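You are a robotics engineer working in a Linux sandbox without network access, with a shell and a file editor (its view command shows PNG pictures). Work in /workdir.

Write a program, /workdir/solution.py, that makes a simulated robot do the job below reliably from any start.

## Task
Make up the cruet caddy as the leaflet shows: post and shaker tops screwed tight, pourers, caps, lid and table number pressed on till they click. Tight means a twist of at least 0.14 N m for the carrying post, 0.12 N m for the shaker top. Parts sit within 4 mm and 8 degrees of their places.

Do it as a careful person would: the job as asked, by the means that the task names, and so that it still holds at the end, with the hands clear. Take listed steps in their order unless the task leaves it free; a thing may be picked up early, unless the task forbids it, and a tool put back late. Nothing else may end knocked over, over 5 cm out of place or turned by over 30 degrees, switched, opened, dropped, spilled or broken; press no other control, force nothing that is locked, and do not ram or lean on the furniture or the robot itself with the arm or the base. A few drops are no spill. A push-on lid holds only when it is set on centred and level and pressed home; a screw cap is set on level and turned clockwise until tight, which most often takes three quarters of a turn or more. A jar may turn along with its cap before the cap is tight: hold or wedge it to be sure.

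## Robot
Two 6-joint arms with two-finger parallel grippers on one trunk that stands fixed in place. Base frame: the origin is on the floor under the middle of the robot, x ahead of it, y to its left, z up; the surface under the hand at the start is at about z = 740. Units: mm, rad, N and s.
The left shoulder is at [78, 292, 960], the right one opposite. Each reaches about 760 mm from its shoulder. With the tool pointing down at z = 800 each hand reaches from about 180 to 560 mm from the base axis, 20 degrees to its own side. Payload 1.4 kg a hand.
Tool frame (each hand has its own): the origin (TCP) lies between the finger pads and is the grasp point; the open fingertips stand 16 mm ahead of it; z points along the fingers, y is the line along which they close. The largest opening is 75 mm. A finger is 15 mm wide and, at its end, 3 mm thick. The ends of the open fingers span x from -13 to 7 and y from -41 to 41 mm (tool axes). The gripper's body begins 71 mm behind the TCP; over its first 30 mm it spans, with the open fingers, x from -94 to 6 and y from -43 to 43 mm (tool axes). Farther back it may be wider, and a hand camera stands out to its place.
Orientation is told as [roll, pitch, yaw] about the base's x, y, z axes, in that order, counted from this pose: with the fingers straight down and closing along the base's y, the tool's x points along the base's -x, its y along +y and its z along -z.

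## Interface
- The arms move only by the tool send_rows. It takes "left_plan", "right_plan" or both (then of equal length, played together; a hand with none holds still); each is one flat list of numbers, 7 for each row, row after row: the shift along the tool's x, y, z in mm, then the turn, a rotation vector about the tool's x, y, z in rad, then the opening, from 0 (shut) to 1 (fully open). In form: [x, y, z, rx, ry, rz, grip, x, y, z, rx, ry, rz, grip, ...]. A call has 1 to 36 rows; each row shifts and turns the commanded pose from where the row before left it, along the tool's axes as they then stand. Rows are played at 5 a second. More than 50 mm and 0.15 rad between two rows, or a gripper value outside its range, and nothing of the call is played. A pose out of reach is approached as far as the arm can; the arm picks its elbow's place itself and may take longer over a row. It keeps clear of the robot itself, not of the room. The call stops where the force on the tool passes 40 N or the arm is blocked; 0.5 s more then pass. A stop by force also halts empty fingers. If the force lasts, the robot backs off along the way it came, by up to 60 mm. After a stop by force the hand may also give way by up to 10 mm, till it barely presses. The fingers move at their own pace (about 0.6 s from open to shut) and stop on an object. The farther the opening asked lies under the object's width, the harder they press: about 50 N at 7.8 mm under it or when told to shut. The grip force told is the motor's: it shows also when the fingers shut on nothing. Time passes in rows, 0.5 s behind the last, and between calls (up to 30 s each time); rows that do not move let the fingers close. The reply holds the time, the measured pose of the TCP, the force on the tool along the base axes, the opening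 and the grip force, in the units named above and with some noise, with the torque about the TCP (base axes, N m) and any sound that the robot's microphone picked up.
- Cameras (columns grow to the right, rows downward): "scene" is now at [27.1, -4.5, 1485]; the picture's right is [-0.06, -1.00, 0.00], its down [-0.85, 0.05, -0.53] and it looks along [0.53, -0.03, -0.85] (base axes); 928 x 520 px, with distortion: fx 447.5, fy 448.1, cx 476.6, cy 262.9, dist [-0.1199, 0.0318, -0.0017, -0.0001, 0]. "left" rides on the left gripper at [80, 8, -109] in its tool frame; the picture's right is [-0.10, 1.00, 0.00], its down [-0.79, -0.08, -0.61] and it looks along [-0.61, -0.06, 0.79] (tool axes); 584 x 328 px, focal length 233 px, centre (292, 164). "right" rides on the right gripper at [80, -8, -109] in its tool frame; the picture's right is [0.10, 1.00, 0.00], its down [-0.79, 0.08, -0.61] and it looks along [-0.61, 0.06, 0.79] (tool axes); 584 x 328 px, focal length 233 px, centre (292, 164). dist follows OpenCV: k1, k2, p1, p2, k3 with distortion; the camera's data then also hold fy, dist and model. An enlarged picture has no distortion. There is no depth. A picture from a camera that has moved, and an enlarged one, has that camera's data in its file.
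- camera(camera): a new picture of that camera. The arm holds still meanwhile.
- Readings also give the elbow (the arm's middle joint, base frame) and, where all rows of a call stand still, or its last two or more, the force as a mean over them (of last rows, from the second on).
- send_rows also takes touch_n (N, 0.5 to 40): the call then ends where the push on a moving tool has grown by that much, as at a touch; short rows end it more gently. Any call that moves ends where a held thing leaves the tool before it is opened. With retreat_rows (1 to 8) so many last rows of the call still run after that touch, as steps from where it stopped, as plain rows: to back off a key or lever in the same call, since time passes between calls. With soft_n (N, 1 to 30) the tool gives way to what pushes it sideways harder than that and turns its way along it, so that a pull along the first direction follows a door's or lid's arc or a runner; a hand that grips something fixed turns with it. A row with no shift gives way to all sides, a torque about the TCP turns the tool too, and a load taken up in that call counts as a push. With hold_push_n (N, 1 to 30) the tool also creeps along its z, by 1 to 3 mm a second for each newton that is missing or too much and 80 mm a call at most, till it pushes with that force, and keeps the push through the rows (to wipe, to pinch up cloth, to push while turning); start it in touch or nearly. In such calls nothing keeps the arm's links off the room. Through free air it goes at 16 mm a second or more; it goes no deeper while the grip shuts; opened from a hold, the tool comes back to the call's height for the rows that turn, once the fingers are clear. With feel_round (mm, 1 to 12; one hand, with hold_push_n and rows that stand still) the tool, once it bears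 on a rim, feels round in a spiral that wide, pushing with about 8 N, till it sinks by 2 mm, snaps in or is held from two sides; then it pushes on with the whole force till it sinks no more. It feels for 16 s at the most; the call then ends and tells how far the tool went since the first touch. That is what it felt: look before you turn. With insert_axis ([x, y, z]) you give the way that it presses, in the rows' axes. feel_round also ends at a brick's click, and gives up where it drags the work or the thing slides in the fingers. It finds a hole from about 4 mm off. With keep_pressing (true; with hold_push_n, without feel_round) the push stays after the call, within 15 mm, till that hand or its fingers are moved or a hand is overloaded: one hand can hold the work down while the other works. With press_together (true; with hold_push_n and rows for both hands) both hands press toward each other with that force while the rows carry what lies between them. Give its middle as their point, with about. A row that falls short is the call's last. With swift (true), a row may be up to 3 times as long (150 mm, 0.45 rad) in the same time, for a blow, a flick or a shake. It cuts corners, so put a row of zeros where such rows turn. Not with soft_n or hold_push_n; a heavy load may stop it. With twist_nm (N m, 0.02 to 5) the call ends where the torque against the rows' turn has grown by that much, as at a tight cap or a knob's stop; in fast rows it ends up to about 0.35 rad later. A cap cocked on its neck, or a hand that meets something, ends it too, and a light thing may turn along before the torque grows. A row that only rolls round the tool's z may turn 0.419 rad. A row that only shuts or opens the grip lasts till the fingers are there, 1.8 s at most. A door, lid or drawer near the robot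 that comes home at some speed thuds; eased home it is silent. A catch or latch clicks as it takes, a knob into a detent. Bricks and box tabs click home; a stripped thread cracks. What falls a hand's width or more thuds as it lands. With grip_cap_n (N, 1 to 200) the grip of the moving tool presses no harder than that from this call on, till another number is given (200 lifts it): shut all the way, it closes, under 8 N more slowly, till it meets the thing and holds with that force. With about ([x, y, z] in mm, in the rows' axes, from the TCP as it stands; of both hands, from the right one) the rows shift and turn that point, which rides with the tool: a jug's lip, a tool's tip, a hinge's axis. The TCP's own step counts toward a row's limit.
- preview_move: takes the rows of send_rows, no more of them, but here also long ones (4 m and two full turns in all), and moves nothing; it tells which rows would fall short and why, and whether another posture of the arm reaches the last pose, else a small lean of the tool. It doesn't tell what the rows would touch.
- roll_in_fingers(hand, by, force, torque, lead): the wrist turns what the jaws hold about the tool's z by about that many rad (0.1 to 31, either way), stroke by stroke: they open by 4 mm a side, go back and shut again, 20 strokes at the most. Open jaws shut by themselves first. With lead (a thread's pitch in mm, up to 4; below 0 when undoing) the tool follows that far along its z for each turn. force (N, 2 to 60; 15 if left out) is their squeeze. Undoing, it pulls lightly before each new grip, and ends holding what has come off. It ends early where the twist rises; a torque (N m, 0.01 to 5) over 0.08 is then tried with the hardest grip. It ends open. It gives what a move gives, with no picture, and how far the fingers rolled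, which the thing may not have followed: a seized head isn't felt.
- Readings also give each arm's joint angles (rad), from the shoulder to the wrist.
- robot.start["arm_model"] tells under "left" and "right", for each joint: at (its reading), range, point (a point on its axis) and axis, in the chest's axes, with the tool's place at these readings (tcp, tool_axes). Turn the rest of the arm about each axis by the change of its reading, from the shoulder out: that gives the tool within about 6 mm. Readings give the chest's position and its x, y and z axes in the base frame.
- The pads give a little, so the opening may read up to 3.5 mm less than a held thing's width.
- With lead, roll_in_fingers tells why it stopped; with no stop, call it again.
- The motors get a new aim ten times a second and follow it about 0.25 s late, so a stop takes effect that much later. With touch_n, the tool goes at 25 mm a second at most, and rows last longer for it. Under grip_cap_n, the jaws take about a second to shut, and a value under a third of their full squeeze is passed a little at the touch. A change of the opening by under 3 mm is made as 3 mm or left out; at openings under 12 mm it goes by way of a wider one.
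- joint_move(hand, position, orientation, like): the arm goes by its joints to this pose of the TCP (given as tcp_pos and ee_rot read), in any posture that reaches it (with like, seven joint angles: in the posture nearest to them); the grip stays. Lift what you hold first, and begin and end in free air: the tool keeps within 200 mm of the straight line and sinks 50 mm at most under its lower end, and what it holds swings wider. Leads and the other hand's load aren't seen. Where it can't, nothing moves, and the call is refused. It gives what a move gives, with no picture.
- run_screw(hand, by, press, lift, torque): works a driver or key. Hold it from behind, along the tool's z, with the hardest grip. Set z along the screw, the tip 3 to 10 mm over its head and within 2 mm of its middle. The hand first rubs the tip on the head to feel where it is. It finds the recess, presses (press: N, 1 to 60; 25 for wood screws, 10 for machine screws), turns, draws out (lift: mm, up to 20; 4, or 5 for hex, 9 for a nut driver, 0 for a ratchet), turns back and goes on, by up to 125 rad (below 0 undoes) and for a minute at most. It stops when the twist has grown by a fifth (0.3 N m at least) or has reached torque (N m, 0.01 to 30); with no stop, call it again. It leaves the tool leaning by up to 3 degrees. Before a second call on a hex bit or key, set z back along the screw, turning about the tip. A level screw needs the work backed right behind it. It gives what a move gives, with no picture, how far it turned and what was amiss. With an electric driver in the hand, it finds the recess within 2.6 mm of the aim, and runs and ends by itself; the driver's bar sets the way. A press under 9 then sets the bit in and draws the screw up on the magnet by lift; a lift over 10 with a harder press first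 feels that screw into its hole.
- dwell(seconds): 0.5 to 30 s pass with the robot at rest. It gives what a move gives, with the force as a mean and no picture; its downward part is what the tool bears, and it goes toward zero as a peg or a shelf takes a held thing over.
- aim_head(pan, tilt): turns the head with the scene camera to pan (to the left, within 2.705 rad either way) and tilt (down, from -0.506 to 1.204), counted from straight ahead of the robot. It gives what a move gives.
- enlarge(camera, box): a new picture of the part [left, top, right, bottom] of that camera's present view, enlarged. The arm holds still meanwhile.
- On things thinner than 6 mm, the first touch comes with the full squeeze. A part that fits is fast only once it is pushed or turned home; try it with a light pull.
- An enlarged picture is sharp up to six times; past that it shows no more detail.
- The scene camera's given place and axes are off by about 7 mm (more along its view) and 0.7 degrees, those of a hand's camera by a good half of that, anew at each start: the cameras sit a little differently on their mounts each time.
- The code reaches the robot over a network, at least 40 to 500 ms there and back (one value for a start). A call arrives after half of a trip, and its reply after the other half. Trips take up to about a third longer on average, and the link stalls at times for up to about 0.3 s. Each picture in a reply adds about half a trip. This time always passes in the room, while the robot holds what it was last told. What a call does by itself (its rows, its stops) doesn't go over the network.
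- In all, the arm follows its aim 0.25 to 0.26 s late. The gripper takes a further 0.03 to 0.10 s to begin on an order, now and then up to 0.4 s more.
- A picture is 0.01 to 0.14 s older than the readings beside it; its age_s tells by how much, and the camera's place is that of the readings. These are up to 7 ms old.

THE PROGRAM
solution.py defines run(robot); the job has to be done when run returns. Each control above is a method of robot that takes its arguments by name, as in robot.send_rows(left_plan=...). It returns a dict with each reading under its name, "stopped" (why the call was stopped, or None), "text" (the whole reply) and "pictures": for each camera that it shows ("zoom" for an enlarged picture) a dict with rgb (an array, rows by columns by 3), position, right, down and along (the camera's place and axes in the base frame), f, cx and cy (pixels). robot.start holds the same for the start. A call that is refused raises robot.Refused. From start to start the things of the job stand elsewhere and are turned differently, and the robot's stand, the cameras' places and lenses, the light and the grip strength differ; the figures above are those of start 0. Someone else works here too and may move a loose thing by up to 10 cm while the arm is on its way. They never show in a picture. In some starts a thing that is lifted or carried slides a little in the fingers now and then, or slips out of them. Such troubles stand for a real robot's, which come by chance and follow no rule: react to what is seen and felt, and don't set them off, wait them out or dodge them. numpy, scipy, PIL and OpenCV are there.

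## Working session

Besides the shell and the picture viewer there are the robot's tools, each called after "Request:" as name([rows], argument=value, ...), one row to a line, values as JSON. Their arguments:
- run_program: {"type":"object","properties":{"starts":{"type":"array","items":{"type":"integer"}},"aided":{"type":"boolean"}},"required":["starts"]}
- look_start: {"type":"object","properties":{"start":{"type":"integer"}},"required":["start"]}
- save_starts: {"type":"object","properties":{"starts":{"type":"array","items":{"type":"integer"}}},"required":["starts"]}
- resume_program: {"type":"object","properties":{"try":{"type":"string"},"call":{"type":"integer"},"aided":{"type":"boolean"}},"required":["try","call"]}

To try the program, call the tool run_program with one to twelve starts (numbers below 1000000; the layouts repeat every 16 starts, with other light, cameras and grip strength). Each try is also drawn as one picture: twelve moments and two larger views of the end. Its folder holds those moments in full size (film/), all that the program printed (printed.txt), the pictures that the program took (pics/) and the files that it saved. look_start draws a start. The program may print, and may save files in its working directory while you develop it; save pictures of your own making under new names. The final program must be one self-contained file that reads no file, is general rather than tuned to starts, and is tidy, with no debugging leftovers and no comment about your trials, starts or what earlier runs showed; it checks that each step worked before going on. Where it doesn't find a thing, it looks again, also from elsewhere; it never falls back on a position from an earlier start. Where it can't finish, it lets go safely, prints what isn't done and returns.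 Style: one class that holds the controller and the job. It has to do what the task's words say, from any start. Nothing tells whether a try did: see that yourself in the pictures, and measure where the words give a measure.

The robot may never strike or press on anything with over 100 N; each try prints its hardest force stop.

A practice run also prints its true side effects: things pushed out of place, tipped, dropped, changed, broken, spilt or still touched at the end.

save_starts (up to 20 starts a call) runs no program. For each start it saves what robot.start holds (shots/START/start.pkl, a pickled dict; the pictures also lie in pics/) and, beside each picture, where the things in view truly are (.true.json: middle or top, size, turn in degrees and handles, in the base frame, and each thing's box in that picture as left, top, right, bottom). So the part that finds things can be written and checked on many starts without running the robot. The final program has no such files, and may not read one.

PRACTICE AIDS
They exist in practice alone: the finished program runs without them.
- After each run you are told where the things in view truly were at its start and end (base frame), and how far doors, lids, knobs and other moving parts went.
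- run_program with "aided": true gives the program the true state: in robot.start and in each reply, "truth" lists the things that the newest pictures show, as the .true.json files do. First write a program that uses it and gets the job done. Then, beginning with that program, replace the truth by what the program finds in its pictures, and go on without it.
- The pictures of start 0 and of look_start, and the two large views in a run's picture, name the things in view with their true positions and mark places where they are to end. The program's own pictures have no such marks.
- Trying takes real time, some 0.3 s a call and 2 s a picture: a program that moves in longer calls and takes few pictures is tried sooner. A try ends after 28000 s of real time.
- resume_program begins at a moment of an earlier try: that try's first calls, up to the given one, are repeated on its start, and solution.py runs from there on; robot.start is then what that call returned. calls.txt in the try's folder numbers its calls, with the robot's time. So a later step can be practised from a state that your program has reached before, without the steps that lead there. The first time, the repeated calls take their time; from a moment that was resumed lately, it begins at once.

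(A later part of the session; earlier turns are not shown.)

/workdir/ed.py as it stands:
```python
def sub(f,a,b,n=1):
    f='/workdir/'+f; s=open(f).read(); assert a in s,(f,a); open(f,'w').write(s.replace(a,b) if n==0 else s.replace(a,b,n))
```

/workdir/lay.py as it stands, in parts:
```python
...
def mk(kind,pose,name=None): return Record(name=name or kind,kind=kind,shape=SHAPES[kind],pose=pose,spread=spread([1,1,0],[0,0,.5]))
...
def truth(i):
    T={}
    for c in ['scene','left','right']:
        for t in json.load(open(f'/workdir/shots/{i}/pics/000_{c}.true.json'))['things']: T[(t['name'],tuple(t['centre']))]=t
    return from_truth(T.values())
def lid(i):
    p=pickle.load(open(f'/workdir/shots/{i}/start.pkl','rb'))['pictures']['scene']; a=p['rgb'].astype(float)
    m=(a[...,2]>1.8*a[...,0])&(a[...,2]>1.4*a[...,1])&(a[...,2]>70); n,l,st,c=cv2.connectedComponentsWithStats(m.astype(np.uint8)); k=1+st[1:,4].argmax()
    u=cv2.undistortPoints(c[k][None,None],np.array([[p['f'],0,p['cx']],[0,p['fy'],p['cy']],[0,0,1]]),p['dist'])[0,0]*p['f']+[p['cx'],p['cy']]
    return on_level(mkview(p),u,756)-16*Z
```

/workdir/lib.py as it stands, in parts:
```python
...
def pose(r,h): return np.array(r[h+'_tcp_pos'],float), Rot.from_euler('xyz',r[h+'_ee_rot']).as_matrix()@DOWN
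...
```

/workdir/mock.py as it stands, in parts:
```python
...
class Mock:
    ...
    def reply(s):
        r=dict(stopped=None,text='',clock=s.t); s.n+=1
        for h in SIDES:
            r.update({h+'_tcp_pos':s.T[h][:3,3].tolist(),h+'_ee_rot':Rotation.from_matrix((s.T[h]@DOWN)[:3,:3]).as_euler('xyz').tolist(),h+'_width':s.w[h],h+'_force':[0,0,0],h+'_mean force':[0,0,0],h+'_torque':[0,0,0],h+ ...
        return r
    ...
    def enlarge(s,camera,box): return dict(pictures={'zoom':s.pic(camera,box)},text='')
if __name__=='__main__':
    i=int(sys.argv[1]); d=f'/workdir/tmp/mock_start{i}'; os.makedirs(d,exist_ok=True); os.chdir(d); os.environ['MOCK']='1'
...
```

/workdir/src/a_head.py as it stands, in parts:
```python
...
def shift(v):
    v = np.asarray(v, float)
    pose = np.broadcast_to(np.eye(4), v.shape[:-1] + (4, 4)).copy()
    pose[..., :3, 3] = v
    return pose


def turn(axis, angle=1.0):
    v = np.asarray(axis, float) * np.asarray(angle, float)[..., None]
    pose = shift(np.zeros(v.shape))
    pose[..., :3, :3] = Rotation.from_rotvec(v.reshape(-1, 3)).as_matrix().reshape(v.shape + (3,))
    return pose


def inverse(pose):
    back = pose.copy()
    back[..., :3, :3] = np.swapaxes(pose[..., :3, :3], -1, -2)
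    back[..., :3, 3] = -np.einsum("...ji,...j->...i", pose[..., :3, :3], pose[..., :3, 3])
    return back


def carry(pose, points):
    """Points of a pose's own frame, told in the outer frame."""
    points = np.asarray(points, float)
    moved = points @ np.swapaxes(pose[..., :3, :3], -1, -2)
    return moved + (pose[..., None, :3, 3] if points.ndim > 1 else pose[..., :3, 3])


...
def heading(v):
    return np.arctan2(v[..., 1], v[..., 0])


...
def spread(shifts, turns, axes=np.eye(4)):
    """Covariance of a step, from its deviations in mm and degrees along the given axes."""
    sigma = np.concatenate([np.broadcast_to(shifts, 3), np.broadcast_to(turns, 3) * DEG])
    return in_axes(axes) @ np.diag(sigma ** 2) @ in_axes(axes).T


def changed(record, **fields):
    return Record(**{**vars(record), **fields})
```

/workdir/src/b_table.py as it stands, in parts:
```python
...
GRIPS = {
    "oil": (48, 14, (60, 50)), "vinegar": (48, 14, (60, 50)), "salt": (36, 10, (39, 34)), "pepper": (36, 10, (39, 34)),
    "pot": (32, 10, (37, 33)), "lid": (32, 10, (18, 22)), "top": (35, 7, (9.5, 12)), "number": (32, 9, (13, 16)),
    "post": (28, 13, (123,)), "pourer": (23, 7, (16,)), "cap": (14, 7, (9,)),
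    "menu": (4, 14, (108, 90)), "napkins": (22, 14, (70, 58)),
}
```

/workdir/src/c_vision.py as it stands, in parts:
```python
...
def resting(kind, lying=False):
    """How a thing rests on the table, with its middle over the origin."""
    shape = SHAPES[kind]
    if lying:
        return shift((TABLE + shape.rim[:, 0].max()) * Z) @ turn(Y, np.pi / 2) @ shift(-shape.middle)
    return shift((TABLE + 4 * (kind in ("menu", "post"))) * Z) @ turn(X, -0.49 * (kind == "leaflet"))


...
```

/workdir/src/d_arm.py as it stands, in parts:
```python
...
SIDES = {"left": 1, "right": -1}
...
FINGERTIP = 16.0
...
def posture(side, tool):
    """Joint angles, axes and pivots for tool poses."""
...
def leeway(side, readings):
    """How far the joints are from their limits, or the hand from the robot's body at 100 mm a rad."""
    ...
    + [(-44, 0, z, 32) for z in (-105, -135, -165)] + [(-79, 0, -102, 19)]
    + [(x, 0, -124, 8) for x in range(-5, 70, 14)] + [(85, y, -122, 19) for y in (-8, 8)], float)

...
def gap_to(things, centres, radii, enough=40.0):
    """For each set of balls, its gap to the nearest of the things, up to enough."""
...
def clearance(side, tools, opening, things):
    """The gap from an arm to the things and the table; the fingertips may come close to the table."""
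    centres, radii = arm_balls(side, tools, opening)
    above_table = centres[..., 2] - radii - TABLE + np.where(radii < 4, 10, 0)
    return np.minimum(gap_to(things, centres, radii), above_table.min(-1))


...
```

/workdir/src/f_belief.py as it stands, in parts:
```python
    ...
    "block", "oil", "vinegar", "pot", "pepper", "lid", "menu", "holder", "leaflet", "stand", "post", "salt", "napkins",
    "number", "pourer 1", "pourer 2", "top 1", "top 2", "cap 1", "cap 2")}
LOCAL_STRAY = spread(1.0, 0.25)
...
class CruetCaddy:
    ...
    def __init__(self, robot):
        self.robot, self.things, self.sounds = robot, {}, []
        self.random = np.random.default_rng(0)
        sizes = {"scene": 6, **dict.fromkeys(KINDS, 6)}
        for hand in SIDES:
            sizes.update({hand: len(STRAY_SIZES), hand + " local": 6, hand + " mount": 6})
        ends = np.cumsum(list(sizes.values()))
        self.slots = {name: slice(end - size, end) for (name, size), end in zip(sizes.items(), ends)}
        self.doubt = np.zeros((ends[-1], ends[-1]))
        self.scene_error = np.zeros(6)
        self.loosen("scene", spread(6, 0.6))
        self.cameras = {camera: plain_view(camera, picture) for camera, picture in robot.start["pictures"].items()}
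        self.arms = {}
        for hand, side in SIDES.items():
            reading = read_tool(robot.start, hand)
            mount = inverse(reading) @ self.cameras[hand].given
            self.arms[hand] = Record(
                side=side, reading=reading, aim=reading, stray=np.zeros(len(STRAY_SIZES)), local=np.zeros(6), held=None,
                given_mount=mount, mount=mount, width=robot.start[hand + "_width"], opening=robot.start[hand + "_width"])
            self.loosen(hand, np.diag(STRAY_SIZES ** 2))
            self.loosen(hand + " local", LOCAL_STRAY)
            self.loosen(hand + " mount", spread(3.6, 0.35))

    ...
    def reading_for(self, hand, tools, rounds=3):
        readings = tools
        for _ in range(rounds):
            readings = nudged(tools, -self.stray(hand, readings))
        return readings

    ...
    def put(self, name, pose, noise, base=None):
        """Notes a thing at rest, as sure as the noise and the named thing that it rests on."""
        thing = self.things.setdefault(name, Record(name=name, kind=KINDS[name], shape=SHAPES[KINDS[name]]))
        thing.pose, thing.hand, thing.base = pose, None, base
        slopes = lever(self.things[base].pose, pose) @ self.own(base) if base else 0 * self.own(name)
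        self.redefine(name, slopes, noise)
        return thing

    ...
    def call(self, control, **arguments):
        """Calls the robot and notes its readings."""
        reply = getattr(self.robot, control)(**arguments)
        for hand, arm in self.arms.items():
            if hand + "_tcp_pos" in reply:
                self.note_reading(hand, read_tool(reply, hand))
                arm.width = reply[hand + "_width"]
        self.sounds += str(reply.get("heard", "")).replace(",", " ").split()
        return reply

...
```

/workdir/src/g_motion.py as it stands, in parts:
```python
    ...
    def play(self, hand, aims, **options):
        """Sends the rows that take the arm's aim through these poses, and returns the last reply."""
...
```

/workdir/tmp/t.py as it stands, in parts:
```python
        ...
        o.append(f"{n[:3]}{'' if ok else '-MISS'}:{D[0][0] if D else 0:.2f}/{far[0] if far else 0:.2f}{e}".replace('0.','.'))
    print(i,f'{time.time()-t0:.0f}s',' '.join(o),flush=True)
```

```bash
cd /workdir && cat >> src/b_table.py <<'E'
# The leaflet's steps, and for each part: what it sits on, where, and how deep it goes in. The heights
# of the screwed parts are those before screwing.
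STEPS = (("post",), ("number",), ("menu", "napkins"), ("oil", "vinegar"), ("pourer 1", "pourer 2"), ("cap 1", "cap 2"),
         ("salt", "pot", "pepper"), ("top 1", "top 2"), ("lid",))
SEATS = {
    "post": ("block", (0, 8, 34), 8), "number": ("post", (0, 0, 136.6), 11.4),
    "menu": ("block", (57.6, 61, 12), 18), "napkins": ("block", (-58.4, 61, 12), 18),
    "oil": ("block", (-75, 8, 12), 18), "vinegar": ("block", (75, 8, 12), 18),
    "pourer 1": ("oil", (0, 0, 100.5), 11.5), "pourer 2": ("vinegar", (0, 0, 100.5), 11.5),
    "cap 1": ("pourer 1", (0, 0, 40), 10.5), "cap 2": ("pourer 2", (0, 0, 40), 10.5),
    "salt": ("block", (-75, -54, 12), 18), "pot": ("block", (0, -54, 12), 18), "pepper": ("block", (75, -54, 12), 18),
    "top 1": ("salt", (0, 0, 56), 6.3), "top 2": ("pepper", (0, 0, 56), 6.3), "lid": ("pot", (0, 0, 45), 23),
}
# Screwed parts: the thread's pitch and length.
THREADS = {"post": (1.0, 4.0), "top": (3.0, 6.0)}
# Pressed parts: the push that the grip can give them, and the height and opening for a push with the fingertips.
PRESSES = {"number": (20, 24.6, 0), "pourer": (16, 21.4, 13), "cap": (0, 18, 0), "lid": (20, 31, 0)}

E
cat > src/e_grasp.py <<'E'
# ---------------------------------------------------------------------------------------------
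# Grasps: tool poses in a part's own frame, each with a cost that says how little it is liked.
# ---------------------------------------------------------------------------------------------
SPINS = turn(Z, np.arange(36) * 10 * DEG)
NO_SPIN = np.eye(4)[None]
PINCH = 8 * Z


def is_turned(thing):
    return len(thing.shape.cones) > 0


def is_upright(thing):
    return thing.pose[2, 2] > 0.8


def leaning_tool(tilt):
    """The tool pointing down, then leant so that it points along x and its camera sinks."""
    return turn(Y, -tilt) @ DOWN


def standing_grasps(kind):
    _, depth, heights = GRIPS[kind]
    grasps, costs = [], []
    for rank, height in enumerate(heights):
        for tilt in (0, 10, 20, 30, 40, 48, 54, 60, 75, -15, -30):
            grasps.append(shift(height * Z) @ leaning_tool(tilt * DEG) @ shift((depth - FINGERTIP) * Z))
            costs.append((tilt / 35) ** 2 + 0.5 * rank)
    return np.array(grasps), np.array(costs)


def flat_grasps(kind):
    _, depth, heights = GRIPS[kind]
    grasps, costs = [], []
    for rank, height in enumerate(heights):
        for tilt in (0, 15, 30, 45, 60, 75, 88, -15, -30, -45, -60):
            for along in (0, -15, -33, 15, 33):
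                if along * tilt <= 0 and (rank == 0 or abs(along) == 33 or tilt == 0):
                    grip = shift([along, 0, height]) @ leaning_tool(tilt * DEG) @ shift((depth - FINGERTIP) * Z)
                    grasps += [grip, turn(Z, np.pi) @ grip]
                    costs += [(tilt / 45) ** 2 + (along / 28) ** 2 + 0.5 * rank] * 2
    return np.array(grasps), np.array(costs)


def lying_grasps(thing):
    """Grasps from above, with the fingertips just off the table and short of the part's underside."""
    width, _, heights = GRIPS[thing.kind]
    middle = carry(thing.pose, heights[-1] * Z)
    rise = min(width / 2 - 1.5 - 2 * (width > 20), 10)
    grasps, costs = [], []
    for tilt in np.array([0, 10, 20, 30, 40, 46, 50, 53, -10, -20, -28, -34]) * DEG:
        down = np.array([np.sin(tilt), 0, np.cos(tilt)])
        corner = np.array([6.25 * np.clip(tilt / 0.5, -1, 1), 0, FINGERTIP])
        pinch = corner - (rise - (6.25 * abs(down[0]) - corner[0] * down[0])) * down
        for end in (0, np.pi):
            facing = turn(Z, heading(thing.pose[:3, 2]) + end)
            grasps.append(inverse(thing.pose) @ shift(middle) @ facing @ leaning_tool(tilt) @ shift(-pinch))
            costs.append((tilt / 0.7) ** 2)
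    return np.array(grasps), np.array(costs)


def grasp_choices(thing):
    """A resting thing's grasps and their costs; for each, the poses from which closing leads to it, and theirs.

    A standing turned part is the same from all sides. Other things turn a little to meet the pads.
    """
    if is_turned(thing) and is_upright(thing):
        grasps, costs = standing_grasps(thing.kind)
        return grasps, costs, SPINS[None] @ grasps[:, None], np.zeros((len(grasps), len(SPINS)))
    if is_turned(thing):
        grasps, costs = lying_grasps(thing)
        skews, middle = np.array([0, 12, -12, 24, -24, 38, -38, 55, -55]) * DEG, shift(GRIPS[thing.kind][2][-1] * Z)
        picks = (middle @ turn(thing.pose[2, :3], skews) @ inverse(middle))[None] @ grasps[:, None]
        return grasps, costs, picks, np.tile((skews / 0.25) ** 2, (len(grasps), 1))
    grasps, costs = flat_grasps(thing.kind)
    skews = np.array([0, 7, -7, 13, -13, 20, -20]) * DEG
    picks = grasps[:, None] @ shift(PINCH) @ turn(X, skews) @ shift(-PINCH)
    leans = np.outer(np.hypot(grasps[:, 0, 0], grasps[:, 1, 0]), skews)
    return grasps, costs, picks, np.where(np.abs(leans) < 14 * DEG, (leans / 0.1) ** 2 + (skews / 0.22) ** 2, np.inf)


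E
cat > src/h_plan.py <<'E'
    # ---- Planning. A scene maps names to things, as they stand now or will stand later. ---------

    def foresee(self, names):
        """The scene once the named parts are in their places."""
        scene = dict(self.things)
        for name in names:
            if name in scene and self.seats[name].base in scene and not self.is_seated(name):
                scene[name] = changed(scene[name], pose=self.goals(name, scene)[0][0])
        return scene

    def is_seated(self, name):
        return name in self.things and self.things[name].base == self.seats[name].base

    def goals(self, name, scene):
        """The poses in which a part may be set in its place, and their costs."""
        seat = scene[self.seats[name].base].pose @ shift(self.seats[name].place)
        if is_turned(scene[name]):
            return seat @ SPINS, np.zeros(len(SPINS))
        leans = np.repeat([0, 5, -5], 2) * DEG
        return seat @ np.tile(SPINS[::18], (3, 1, 1)) @ shift(10 * Z) @ turn(X, leans) @ shift(-10 * Z), 3.0 * (leans != 0)

    def pose_costs(self, hand, tools, opening, obstacles, lift=25.0):
        """How awkward each tool pose is, with the way up and back from it; infinite if it can't be had."""
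        flat = tools.reshape(-1, 4, 4)
        costs, gaps = np.zeros(len(flat)), np.full(len(flat), np.inf)
        for up in {0.0, lift}:
            live = np.flatnonzero(costs < np.inf)
            readings = self.reading_for(hand, shift(up * Z) @ flat[live], 1)
            margin, sway = leeway(SIDES[hand], readings), posture(SIDES[hand], readings).angles[:, 4] - np.pi / 2
            cramped = 5 * np.maximum(1 - margin / 0.35, 0) ** 2 + 0.5 * sway ** 2
            costs[live] = np.where(margin < 0.02, np.inf, np.maximum(costs[live], cramped))
        for up, back in {(0.0, 0.0), (lift, 0.0), (lift, 1.6 * lift)}:
            live = np.flatnonzero((costs < np.inf) & (gaps > 1.5))
            if len(live):
                gap = clearance(SIDES[hand], shift(up * Z) @ flat[live] @ shift(-back * Z), opening, obstacles)
                gaps[live] = np.minimum(gaps[live], gap)
        costs += np.where(gaps < 1.5, np.inf, 10 * np.maximum(1 - gaps / 14, 0) ** 2)
        return costs.reshape(tools.shape[:-2])

    def grasp_costs(self, hand, thing, tools, play, scene):
        """Costs of tool poses at a thing, with the fingers open by so much play."""
        obstacles = [other for other in scene.values() if other.name != thing.name]
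        return self.pose_costs(hand, tools, GRIPS[thing.kind][0] + play, obstacles)

    def holds(self, thing, scene):
        """The ways to get hold of a thing, for each hand that can: grasps, picking poses and costs."""
        if thing.hand:
            return {thing.hand: (inverse(thing.in_hand)[None], [None], np.zeros(1))}
        grasps, costs, picks, extras = grasp_choices(thing)
        holds = {}
        for hand in SIDES:
            totals = self.grasp_costs(hand, thing, thing.pose @ picks, 18, scene) + extras + costs[:, None]
            usable = [i for i in np.argsort(totals.min(1)) if totals[i].min() < np.inf]
            if usable:
                holds[hand] = grasps[usable], picks[usable, totals[usable].argmin(1)], totals[usable].min(1)
        return holds

    def cheapest(self, thing, holds, goals, goal_costs, scene, most=60):
        """The cheapest move that sets a thing down in one of the goal poses."""
        best = Record(cost=np.inf)
        goals, goal_costs = goals[goal_costs < np.inf], goal_costs[goal_costs < np.inf]
        for hand, (grasps, picks, costs) in holds.items():
            if len(goals) and costs[0] < best.cost:
                totals = self.grasp_costs(hand, thing, goals[None] @ grasps[:most, None], 10, scene)
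                totals += costs[:most, None] + goal_costs
                row, goal = np.unravel_index(totals.argmin(), totals.shape)
                if totals[row, goal] < best.cost:
                    best = Record(cost=totals[row, goal], hand=hand, pick=picks[row], goal=goals[goal], final=True)
        return best

    def free_spots(self, thing, scene):
        """Roomy places on the table, between the things at its two ends; the handiest first."""
        low, high = np.clip(self.span, -460, 460)
        spots = np.array([(x, y, TABLE) for x in range(250, 600, 15) for y in np.arange(low, high, 15)], float)
        room = gap_to([other for other in scene.values() if other.name != thing.name], spots[:, None] + 10 * Z, 0.0, 110.0)
        chosen = []
        for i in np.argsort(-room + 0.15 * np.abs(spots[:, 1]) + 0.1 * np.abs(spots[:, 0] - 350)):
            if room[i] > np.ptp(thing.shape.rim[:, 0]) / 2 + 22 and len(chosen) < 18 and all(
                    np.linalg.norm(spots[i] - other) > 60 for other in chosen):
                chosen.append(spots[i])
        return np.array(chosen).reshape(-1, 3)

    def best_stopover(self, thing, holds, now, then):
        """The cheapest move to a place on the table, now, from which a part can go to its place then."""
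        best, spots = Record(cost=np.inf), self.free_spots(thing, now)
        goals, goal_costs = self.goals(thing.name, then)
        rests = {"menu": (), "post": (), "pourer": (True,), "cap": (False, True)}.get(thing.kind, (False,))
        for lying in rests if len(spots) and holds else ():
            rest = resting(thing.kind, lying)
            if lying and abs(thing.rest[2, 2]) < 0.5:
                rest = rest @ turn(Z, heading(rest[2, :3]) - heading(thing.rest[2, :3]))
            grasps, costs = grasp_choices(changed(thing, pose=rest))[:2]
            stops = shift(spots - TABLE * Z)[:, None] @ SPINS[::2] @ rest
            onward = np.full(stops.shape[:2], np.inf)
            for hand in SIDES:
                placing = costs + (self.grasp_costs(hand, thing, goals[None] @ grasps[:, None], 10, then) + goal_costs).min(1)
                for i in [i for i in np.argsort(placing)[:6] if placing[i] < np.inf]:
                    onward = np.minimum(onward, placing[i] + self.grasp_costs(hand, thing, stops @ grasps[i], 18, then))
            if is_turned(thing) and not lying:
                onward[:] = onward.min(1, keepdims=True)
            move = self.cheapest(thing, holds, stops.reshape(-1, 4, 4), onward.ravel() + 4 + 2 * lying, now, 10)
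            best = changed(move, final=False) if move.cost < best.cost else best
        return best

    def best_move(self, name, scene):
        """The next move of a part: to its place, or to a stopover where that is much easier."""
        thing = scene[name]
        holds = self.holds(thing, scene)
        direct = self.cheapest(thing, holds, *self.goals(name, scene), scene)
        if direct.cost < 9:
            return direct
        return min(direct, self.best_stopover(thing, holds, scene, scene), key=lambda move: move.cost)

E
cat > tmp/e.py <<'E'
from ed import sub
sub('src/d_arm.py','''[(85, y, -122, 19) for y in (-8, 8)], float)''','''[(85, y, -122, 14) for y in (-8, 8)]
    + [(x, y, z, 4.5) for x, z in ((96.3, -123.5), (86, -113), (84, -132)) for y in (-17.5, 0, 17.5)], float)''')
sub('src/f_belief.py','''        self.robot, self.things, self.sounds = robot, {}, []
''','''        self.robot, self.things, self.clicks, self.span = robot, {}, 0, (0.0, 0.0)
        self.seats = {name: Record(base=base, place=np.array(place, float), entry=entry, done=False)
                      for name, (base, place, entry) in SEATS.items()}
''')
sub('src/f_belief.py','''        self.sounds += str(reply.get("heard", "")).replace(",", " ").split()
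''','''        self.clicks += "snap" in str(reply.get("heard"))
''')
sub('src/f_belief.py','thing.pose, thing.hand, thing.base = pose, None, base','thing.pose, thing.rest, thing.hand, thing.base = pose, pose, None, base')
E
./py tmp/e.py; cat > feas.py <<'E'
from lay import *
from mock import Mock
LID={2:(749,254),14:(560,210)}
def world(i,cls=CruetCaddy):
    c=cls(Mock(i)); T=truth(i)
    if 'lid' not in T: T['lid']=mk('lid',shift([*LID[i],740] if i in LID else lid(i)))
    if i==1: T['pourer 1'].pose=shift([490,-362,0])@turn(Z,np.pi)@resting('pourer',True)
    for n,t in T.items(): c.put(n,t.pose,spread(.1,.1))
    c.put('leaflet',shift([740 if i not in(0,2) else 790,c.things['block'].pose[1,3]-20,0])@turn(Z,-1.48)@resting('leaflet'),spread(1,1)); c.reading_for=lambda h,t,r=1:t
    y=[t.pose[1,3] for t in c.things.values()]; c.span=(min(y),max(y))
    return c
if __name__=='__main__':
  for i in map(int,sys.argv[1:]):
    c=world(i); o=[]; t0=time.time(); done=[]
    for n in sum(STEPS,()):
        if n not in c.things: continue
        S=c.foresee(done); m=c.best_move(n,S); done.append(n)
        if m.cost>12:
            t=S[n]; H=c.holds(t,S); e=c.best_stopover(c.things[n],c.holds(c.things[n],c.things),c.things,S)
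            o.append(f"{n}:{m.cost:.0f}{'' if getattr(m,'final',1) else 's'}(pick {' '.join(f'{h[0]}{v[2][0]:.0f}' for h,v in H.items())} early {e.cost:.0f})".replace('inf','-'))
    print(i,f'{time.time()-t0:.0f}s',' '.join(o),flush=True)
E
(./py feas.py 0 1 2 3 4 5 6 7 > tmp/f1.txt 2>&1 &  ./py feas.py 8 9 10 11 12 13 14 15 > tmp/f2.txt 2>&1; wait); cat tmp/f1.txt tmp/f2.txt
```

```text
0 3s pourer 2:15s(pick r4 early 19)
1 3s pourer 1:28(pick r20 early 31)
2 3s 
3 3s 
4 2s 
5 3s 
6 3s pourer 1:-(pick  early -)
7 3s 
8 3s menu:-(pick r2 early -) cap 1:-(pick  early -)
9 3s pourer 1:12s(pick r1 early 12)
10 3s menu:14(pick l5 r4 early -) pourer 2:13s(pick r2 early 26)
11 3s 
12 3s 
13 5s pourer 2:18(pick r13 early -) top 2:12(pick l9 early 7)
14 3s vinegar:-(pick l0 early -)
15 2s 
```

```bash
cd /workdir; wc -l src/*.py; cat src/a_head.py src/b_table.py; cat dev.py ed.py
```

```text
  101 src/a_head.py
   56 src/b_shapes.py
   72 src/b_table.py
  387 src/c_vision.py
  247 src/d_arm.py
   81 src/e_grasp.py
  218 src/f_belief.py
  154 src/g_motion.py
  113 src/h_plan.py
   31 src/i_look.py
   89 src/j_skills.py
   23 src/k_screw.py
   32 src/l_survey.py
 1604 total
"""Makes up the cruet caddy in the order of its leaflet, with two soft arms and three cameras."""
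from itertools import product
from types import SimpleNamespace as Record

import cv2
import numpy as np
from scipy.ndimage import gaussian_filter1d, maximum_filter
from scipy.sparse.csgraph import dijkstra
from scipy.spatial import ConvexHull
from scipy.spatial.transform import Rotation

# ---------------------------------------------------------------------------------------------
# Poses: 4 x 4 matrices, in mm and rad. Most functions also take stacks of them.
# ---------------------------------------------------------------------------------------------
TABLE = 740.0
TABLE_AREA = (170, -720, TABLE), (840, 720, TABLE + 90)
X, Y, Z = np.eye(3)
DEG = np.pi / 180
DOWN = np.diag([-1.0, 1.0, -1.0, 1.0])


def unit(v):
    return v / np.maximum(np.linalg.norm(v, axis=-1, keepdims=True), 1e-9)


def shift(v):
    v = np.asarray(v, float)
    pose = np.broadcast_to(np.eye(4), v.shape[:-1] + (4, 4)).copy()
    pose[..., :3, 3] = v
    return pose


def turn(axis, angle=1.0):
    v = np.asarray(axis, float) * np.asarray(angle, float)[..., None]
    pose = shift(np.zeros(v.shape))
    pose[..., :3, :3] = Rotation.from_rotvec(v.reshape(-1, 3)).as_matrix().reshape(v.shape + (3,))
    return pose


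def inverse(pose):
    back = pose.copy()
    back[..., :3, :3] = np.swapaxes(pose[..., :3, :3], -1, -2)
    back[..., :3, 3] = -np.einsum("...ji,...j->...i", pose[..., :3, :3], pose[..., :3, 3])
    return back


def carry(pose, points):
    """Points of a pose's own frame, told in the outer frame."""
    points = np.asarray(points, float)
    moved = points @ np.swapaxes(pose[..., :3, :3], -1, -2)
    return moved + (pose[..., None, :3, 3] if points.ndim > 1 else pose[..., :3, 3])


def nudged(pose, step):
    """The pose shifted by step[:3] and turned about its own origin by step[3:], in outer axes."""
    moved = turn(step[..., 3:]) @ pose
    moved[..., :3, 3] = pose[..., :3, 3] + step[..., :3]
    return moved


def step_between(start, end):
    """The step for which nudged(start, step) is end."""
    spin = end[..., :3, :3] @ np.swapaxes(start[..., :3, :3], -1, -2)
    spin = Rotation.from_matrix(spin.reshape(-1, 3, 3)).as_rotvec().reshape(spin.shape[:-1])
    return np.concatenate([end[..., :3, 3] - start[..., :3, 3], spin], -1)


def angle_between(a, b):
    return np.arccos(np.clip(np.sum(unit(a) * unit(b), -1), -1, 1))


def heading(v):
    return np.arctan2(v[..., 1], v[..., 0])


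def wrapped(angle, period=2 * np.pi):
    return (angle + period / 2) % period - period / 2


def lever(start, end):
    """Maps a step of one pose to the step of another that is fixed to it."""
    matrix = np.eye(6)
    matrix[:3, 3:] = np.cross(np.eye(3), end[:3, 3] - start[:3, 3]).T
    return matrix


def in_axes(pose):
    """Maps a step told in a pose's own axes to the outer axes."""
    return np.kron(np.eye(2), pose[:3, :3])


def spread(shifts, turns, axes=np.eye(4)):
    """Covariance of a step, from its deviations in mm and degrees along the given axes."""
    sigma = np.concatenate([np.broadcast_to(shifts, 3), np.broadcast_to(turns, 3) * DEG])
    return in_axes(axes) @ np.diag(sigma ** 2) @ in_axes(axes).T


def changed(record, **fields):
    return Record(**{**vars(record), **fields})


BLOCK_TOP = 30.0
CRUET = [(0, 0), (22.5, 0), (24.2, 2.3), (24.2, 66), (22.4, 75.4), (18.4, 82), (14.5, 88.4), (11.8, 95),
         (11.4, 108.3), (12.3, 109.3), (12.3, 111.1), (11.4, 112.1), (8, 112.1), (8, 90), (0, 90)]
CRUET_STRIPES = (34.1, 36.1, 56.3, 58.3)
SHAKER = [(0, 0), (16.5, 0), (18.05, 2.1), (18.05, 46), (17, 49.4), (13.6, 49.4), (13.6, 62.3), (11.4, 62.3),
          (11.4, 56), (0, 56)]
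SHAKER_STRIPES = (24.2, 25.5, 42.7, 44)
SHAPES = {
    "block": box_shape((240, 164, BLOCK_TOP), "wood",
                       level_frame(-58.4, 61, BLOCK_TOP, 88, 24.6) + level_frame(57.6, 61, BLOCK_TOP, 92, 6),
                       rings=[(-75, 8, BLOCK_TOP, 25.6), (75, 8, BLOCK_TOP, 25.6), (-75, -54, BLOCK_TOP, 19.2),
                              (75, -54, BLOCK_TOP, 19.2), (0, -54, BLOCK_TOP, 17.2)]),
    "stand": box_shape((160, 80, 20), "white", level_frame(0, 0, 2, 160, 80),
                       rings=[(-50, 0, 20, 8.15), (0, 0, 20, 8.15), (55, 0, 20, 13.7)]),
    "holder": box_shape((100, 44, 22), "wood"),
    "leaflet": box_shape((424, 4, 300), "white", coloured=((-210, -2, 0), (210, 2, 30))),
    "menu": box_shape((89.4, 3.6, 124.8), "red", [((-44.7, y, 99.7), (44.7, y, 99.7)) for y in (-1.8, 1.8)],
                      ((-44.7, -1.8, 100), (44.7, 1.8, 124.8))),
    "napkins": box_shape((84.4, 22, 85), "white"),
    "oil": turned_shape(CRUET, (2, 10, 12), "green", (14, 10, 80), CRUET_STRIPES),
    "vinegar": turned_shape(CRUET, (2, 10, 12), "red", (14, 10, 80), CRUET_STRIPES),
    "salt": turned_shape(SHAKER, (2, 6, 7), "white", (11, 5, 50), SHAKER_STRIPES),
    "pepper": turned_shape(SHAKER, (2, 6, 7), "black", (11, 5, 50), SHAKER_STRIPES),
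    "pot": turned_shape([(0, 0), (14.5, 0), (16, 2.6), (16, 45), (13, 45), (13, 54), (10.9, 54), (10, 54), (10, 68),
                         (0, 68)], (2, 3, 5), "yellow", (10, 5, 38), (21.8, 23, 38.5, 39.8)),
    "lid": turned_shape([(0, 0), (16, 0), (16, 25.6), (15.1, 25.6), (15.1, 29), (8, 30.5), (0, 31)], (1, 2, 4),
                        "blue", (10, 5, 27)),
    "top": turned_shape([(0, 0), (17.45, 0), (17.45, 12.2), (15.95, 15.9), (8, 17.8), (1, 18.3), (0, 18.3)],
                        (1, 2, 3, 5), "steel", (8, 14, 17)),
    "number": turned_shape([(0, 0), (16.1, 0), (16.1, 21.6), (13, 24.6), (0, 24.6)], (1, 2, 3), "white", (9, 15, 24)),
    "post": turned_shape([(0, 0), (12.5, 0), (12.5, 13), (6, 13.5), (6, 101), (7, 101), (13.95, 108), (13.95, 133),
                          (10.4, 137.7), (3.5, 137.7), (3.5, 148), (0, 148)], (1, 2, 6, 7, 10), "wood", (8, 112, 134)),
    "pourer": turned_shape([(0, 0), (6.5, 0), (7.5, 1), (7.5, 10.5), (11.5, 10.5), (11.5, 20.2), (10.2, 21.4),
                            (4.4, 21.4), (3.05, 31.2), (2.75, 50.5), (0, 50.5)], (2, 4, 5, 9), "wood", (4, 1, 9)),
    "cap": turned_shape([(0, 0), (7.15, 0), (7.15, 16), (5, 18), (0, 18)], (1, 2, 3), "black", (4, 3, 15)),
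}

# Brightness, redness and blueness against the table, as logarithms of ratios, and their tolerances.
COLOURS = {
    "wood": ((-0.35, 0.21, -0.29), (0.35, 0.08, 0.1)), "green": ((-0.62, -0.4, -0.58), (0.35, 0.15, 0.2)),
    "red": ((-0.75, 0.87, 0.1), (0.45, 0.25, 0.13)), "white": ((0.25, -0.02, 0.07), (0.18, 0.06, 0.07)),
    "black": ((-1.03, 0, 0.1), (0.3, 0.08, 0.1)), "yellow": ((-0.45, 0.2, -1.1), (0.3, 0.1, 0.35)),
    "steel": ((-0.2, 0, 0.03), (0.2, 0.05, 0.06)), "blue": ((-0.5, -0.48, 0.71), (0.35, 0.2, 0.25)),
}

# Where a part is gripped: its width there, how far behind the fingertips, and at which heights.
GRIPS = {
    "oil": (48, 14, (60, 50)), "vinegar": (48, 14, (60, 50)), "salt": (36, 10, (39, 34)), "pepper": (36, 10, (39, 34)),
    "pot": (32, 10, (37, 33)), "lid": (32, 10, (18, 22)), "top": (35, 7, (9.5, 12)), "number": (32, 9, (13, 16)),
    "post": (28, 13, (123,)), "pourer": (23, 7, (16,)), "cap": (14, 7, (9,)),
    "menu": (4, 14, (108, 90)), "napkins": (22, 14, (70, 58)),
}


# The leaflet's steps, and for each part: what it sits on, where, and how deep it goes in. The heights
# of the screwed parts are those before screwing.
STEPS = (("post",), ("number",), ("menu", "napkins"), ("oil", "vinegar"), ("pourer 1", "pourer 2"), ("cap 1", "cap 2"),
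         ("salt", "pot", "pepper"), ("top 1", "top 2"), ("lid",))
SEATS = {
    "post": ("block", (0, 8, 34), 8), "number": ("post", (0, 0, 136.6), 11.4),
    "menu": ("block", (57.6, 61, 12), 18), "napkins": ("block", (-58.4, 61, 12), 18),
    "oil": ("block", (-75, 8, 12), 18), "vinegar": ("block", (75, 8, 12), 18),
    "pourer 1": ("oil", (0, 0, 100.5), 11.5), "pourer 2": ("vinegar", (0, 0, 100.5), 11.5),
    "cap 1": ("pourer 1", (0, 0, 40), 10.5), "cap 2": ("pourer 2", (0, 0, 40), 10.5),
    "salt": ("block", (-75, -54, 12), 18), "pot": ("block", (0, -54, 12), 18), "pepper": ("block", (75, -54, 12), 18),
    "top 1": ("salt", (0, 0, 56), 6.3), "top 2": ("pepper", (0, 0, 56), 6.3), "lid": ("pot", (0, 0, 45), 23),
}
# Screwed parts: the thread's pitch and length.
THREADS = {"post": (1.0, 4.0), "top": (3.0, 6.0)}
# Pressed parts: the push that the grip can give them, and the height and opening for a push with the fingertips.
PRESSES = {"number": (20, 24.6, 0), "pourer": (16, 21.4, 13), "cap": (0, 18, 0), "lid": (20, 31, 0)}

import pickle,sys,time,glob
src=''.join(open(f).read() for f in sorted(glob.glob('/workdir/src/[a-y]_*.py')))
exec(compile(src,'src','exec'))
np.set_printoptions(legacy="1.25",precision=2,suppress=True,linewidth=170)
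import lib
def mkview(p):
    T=np.eye(4); T[:3,:3]=Rotation.from_matrix(np.array([p['right'],p['down'],p['along']]).T).as_matrix(); T[:3,3]=p['position']
    return Record(rgb=p['rgb'].astype(np.float32),pose=T,f=p['f'],centre=np.array([p['cx'],p['cy']]),size=np.array(p['rgb'].shape[1::-1]),faint=4.0,levels={})
def tcp(st,h):
    p,R=lib.pose(st,h); T=np.eye(4); T[:3,:3]=R; T[:3,3]=p; return T
def draw(view,things,blockers=(),s=1,crop=None,gamma=1):
    im=cv2.resize((255*(view.rgb/255)**gamma).astype(np.uint8)[...,::-1],None,fx=s,fy=s,interpolation=cv2.INTER_CUBIC).copy(); P=[]
    for t in things:
        _,px,n=contour(view,t,[*things,*blockers],spacing=5); P.append(px)
        for u in px: cv2.circle(im,tuple(int(round(x*16)) for x in u*s-0.5),14,(255,0,255),-1,cv2.LINE_AA,4)
    if crop:
        c=project(view,carry(things[0].pose,things[0].shape.middle))[0]*s
        im=cv2.getRectSubPix(im,crop,(float(c[0]),float(c[1])))
    return im
def grid(ims,cols,f='tmp/a.png'):
    ims=list(ims); ims+=[ims[0]*0]*(-len(ims)%cols)
    cv2.imwrite(f,np.vstack([np.hstack(ims[i:i+cols]) for i in range(0,len(ims),cols)]))
def sub(f,a,b,n=1):
    f='/workdir/'+f; s=open(f).read(); assert a in s,(f,a); open(f,'w').write(s.replace(a,b) if n==0 else s.replace(a,b,n))
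```

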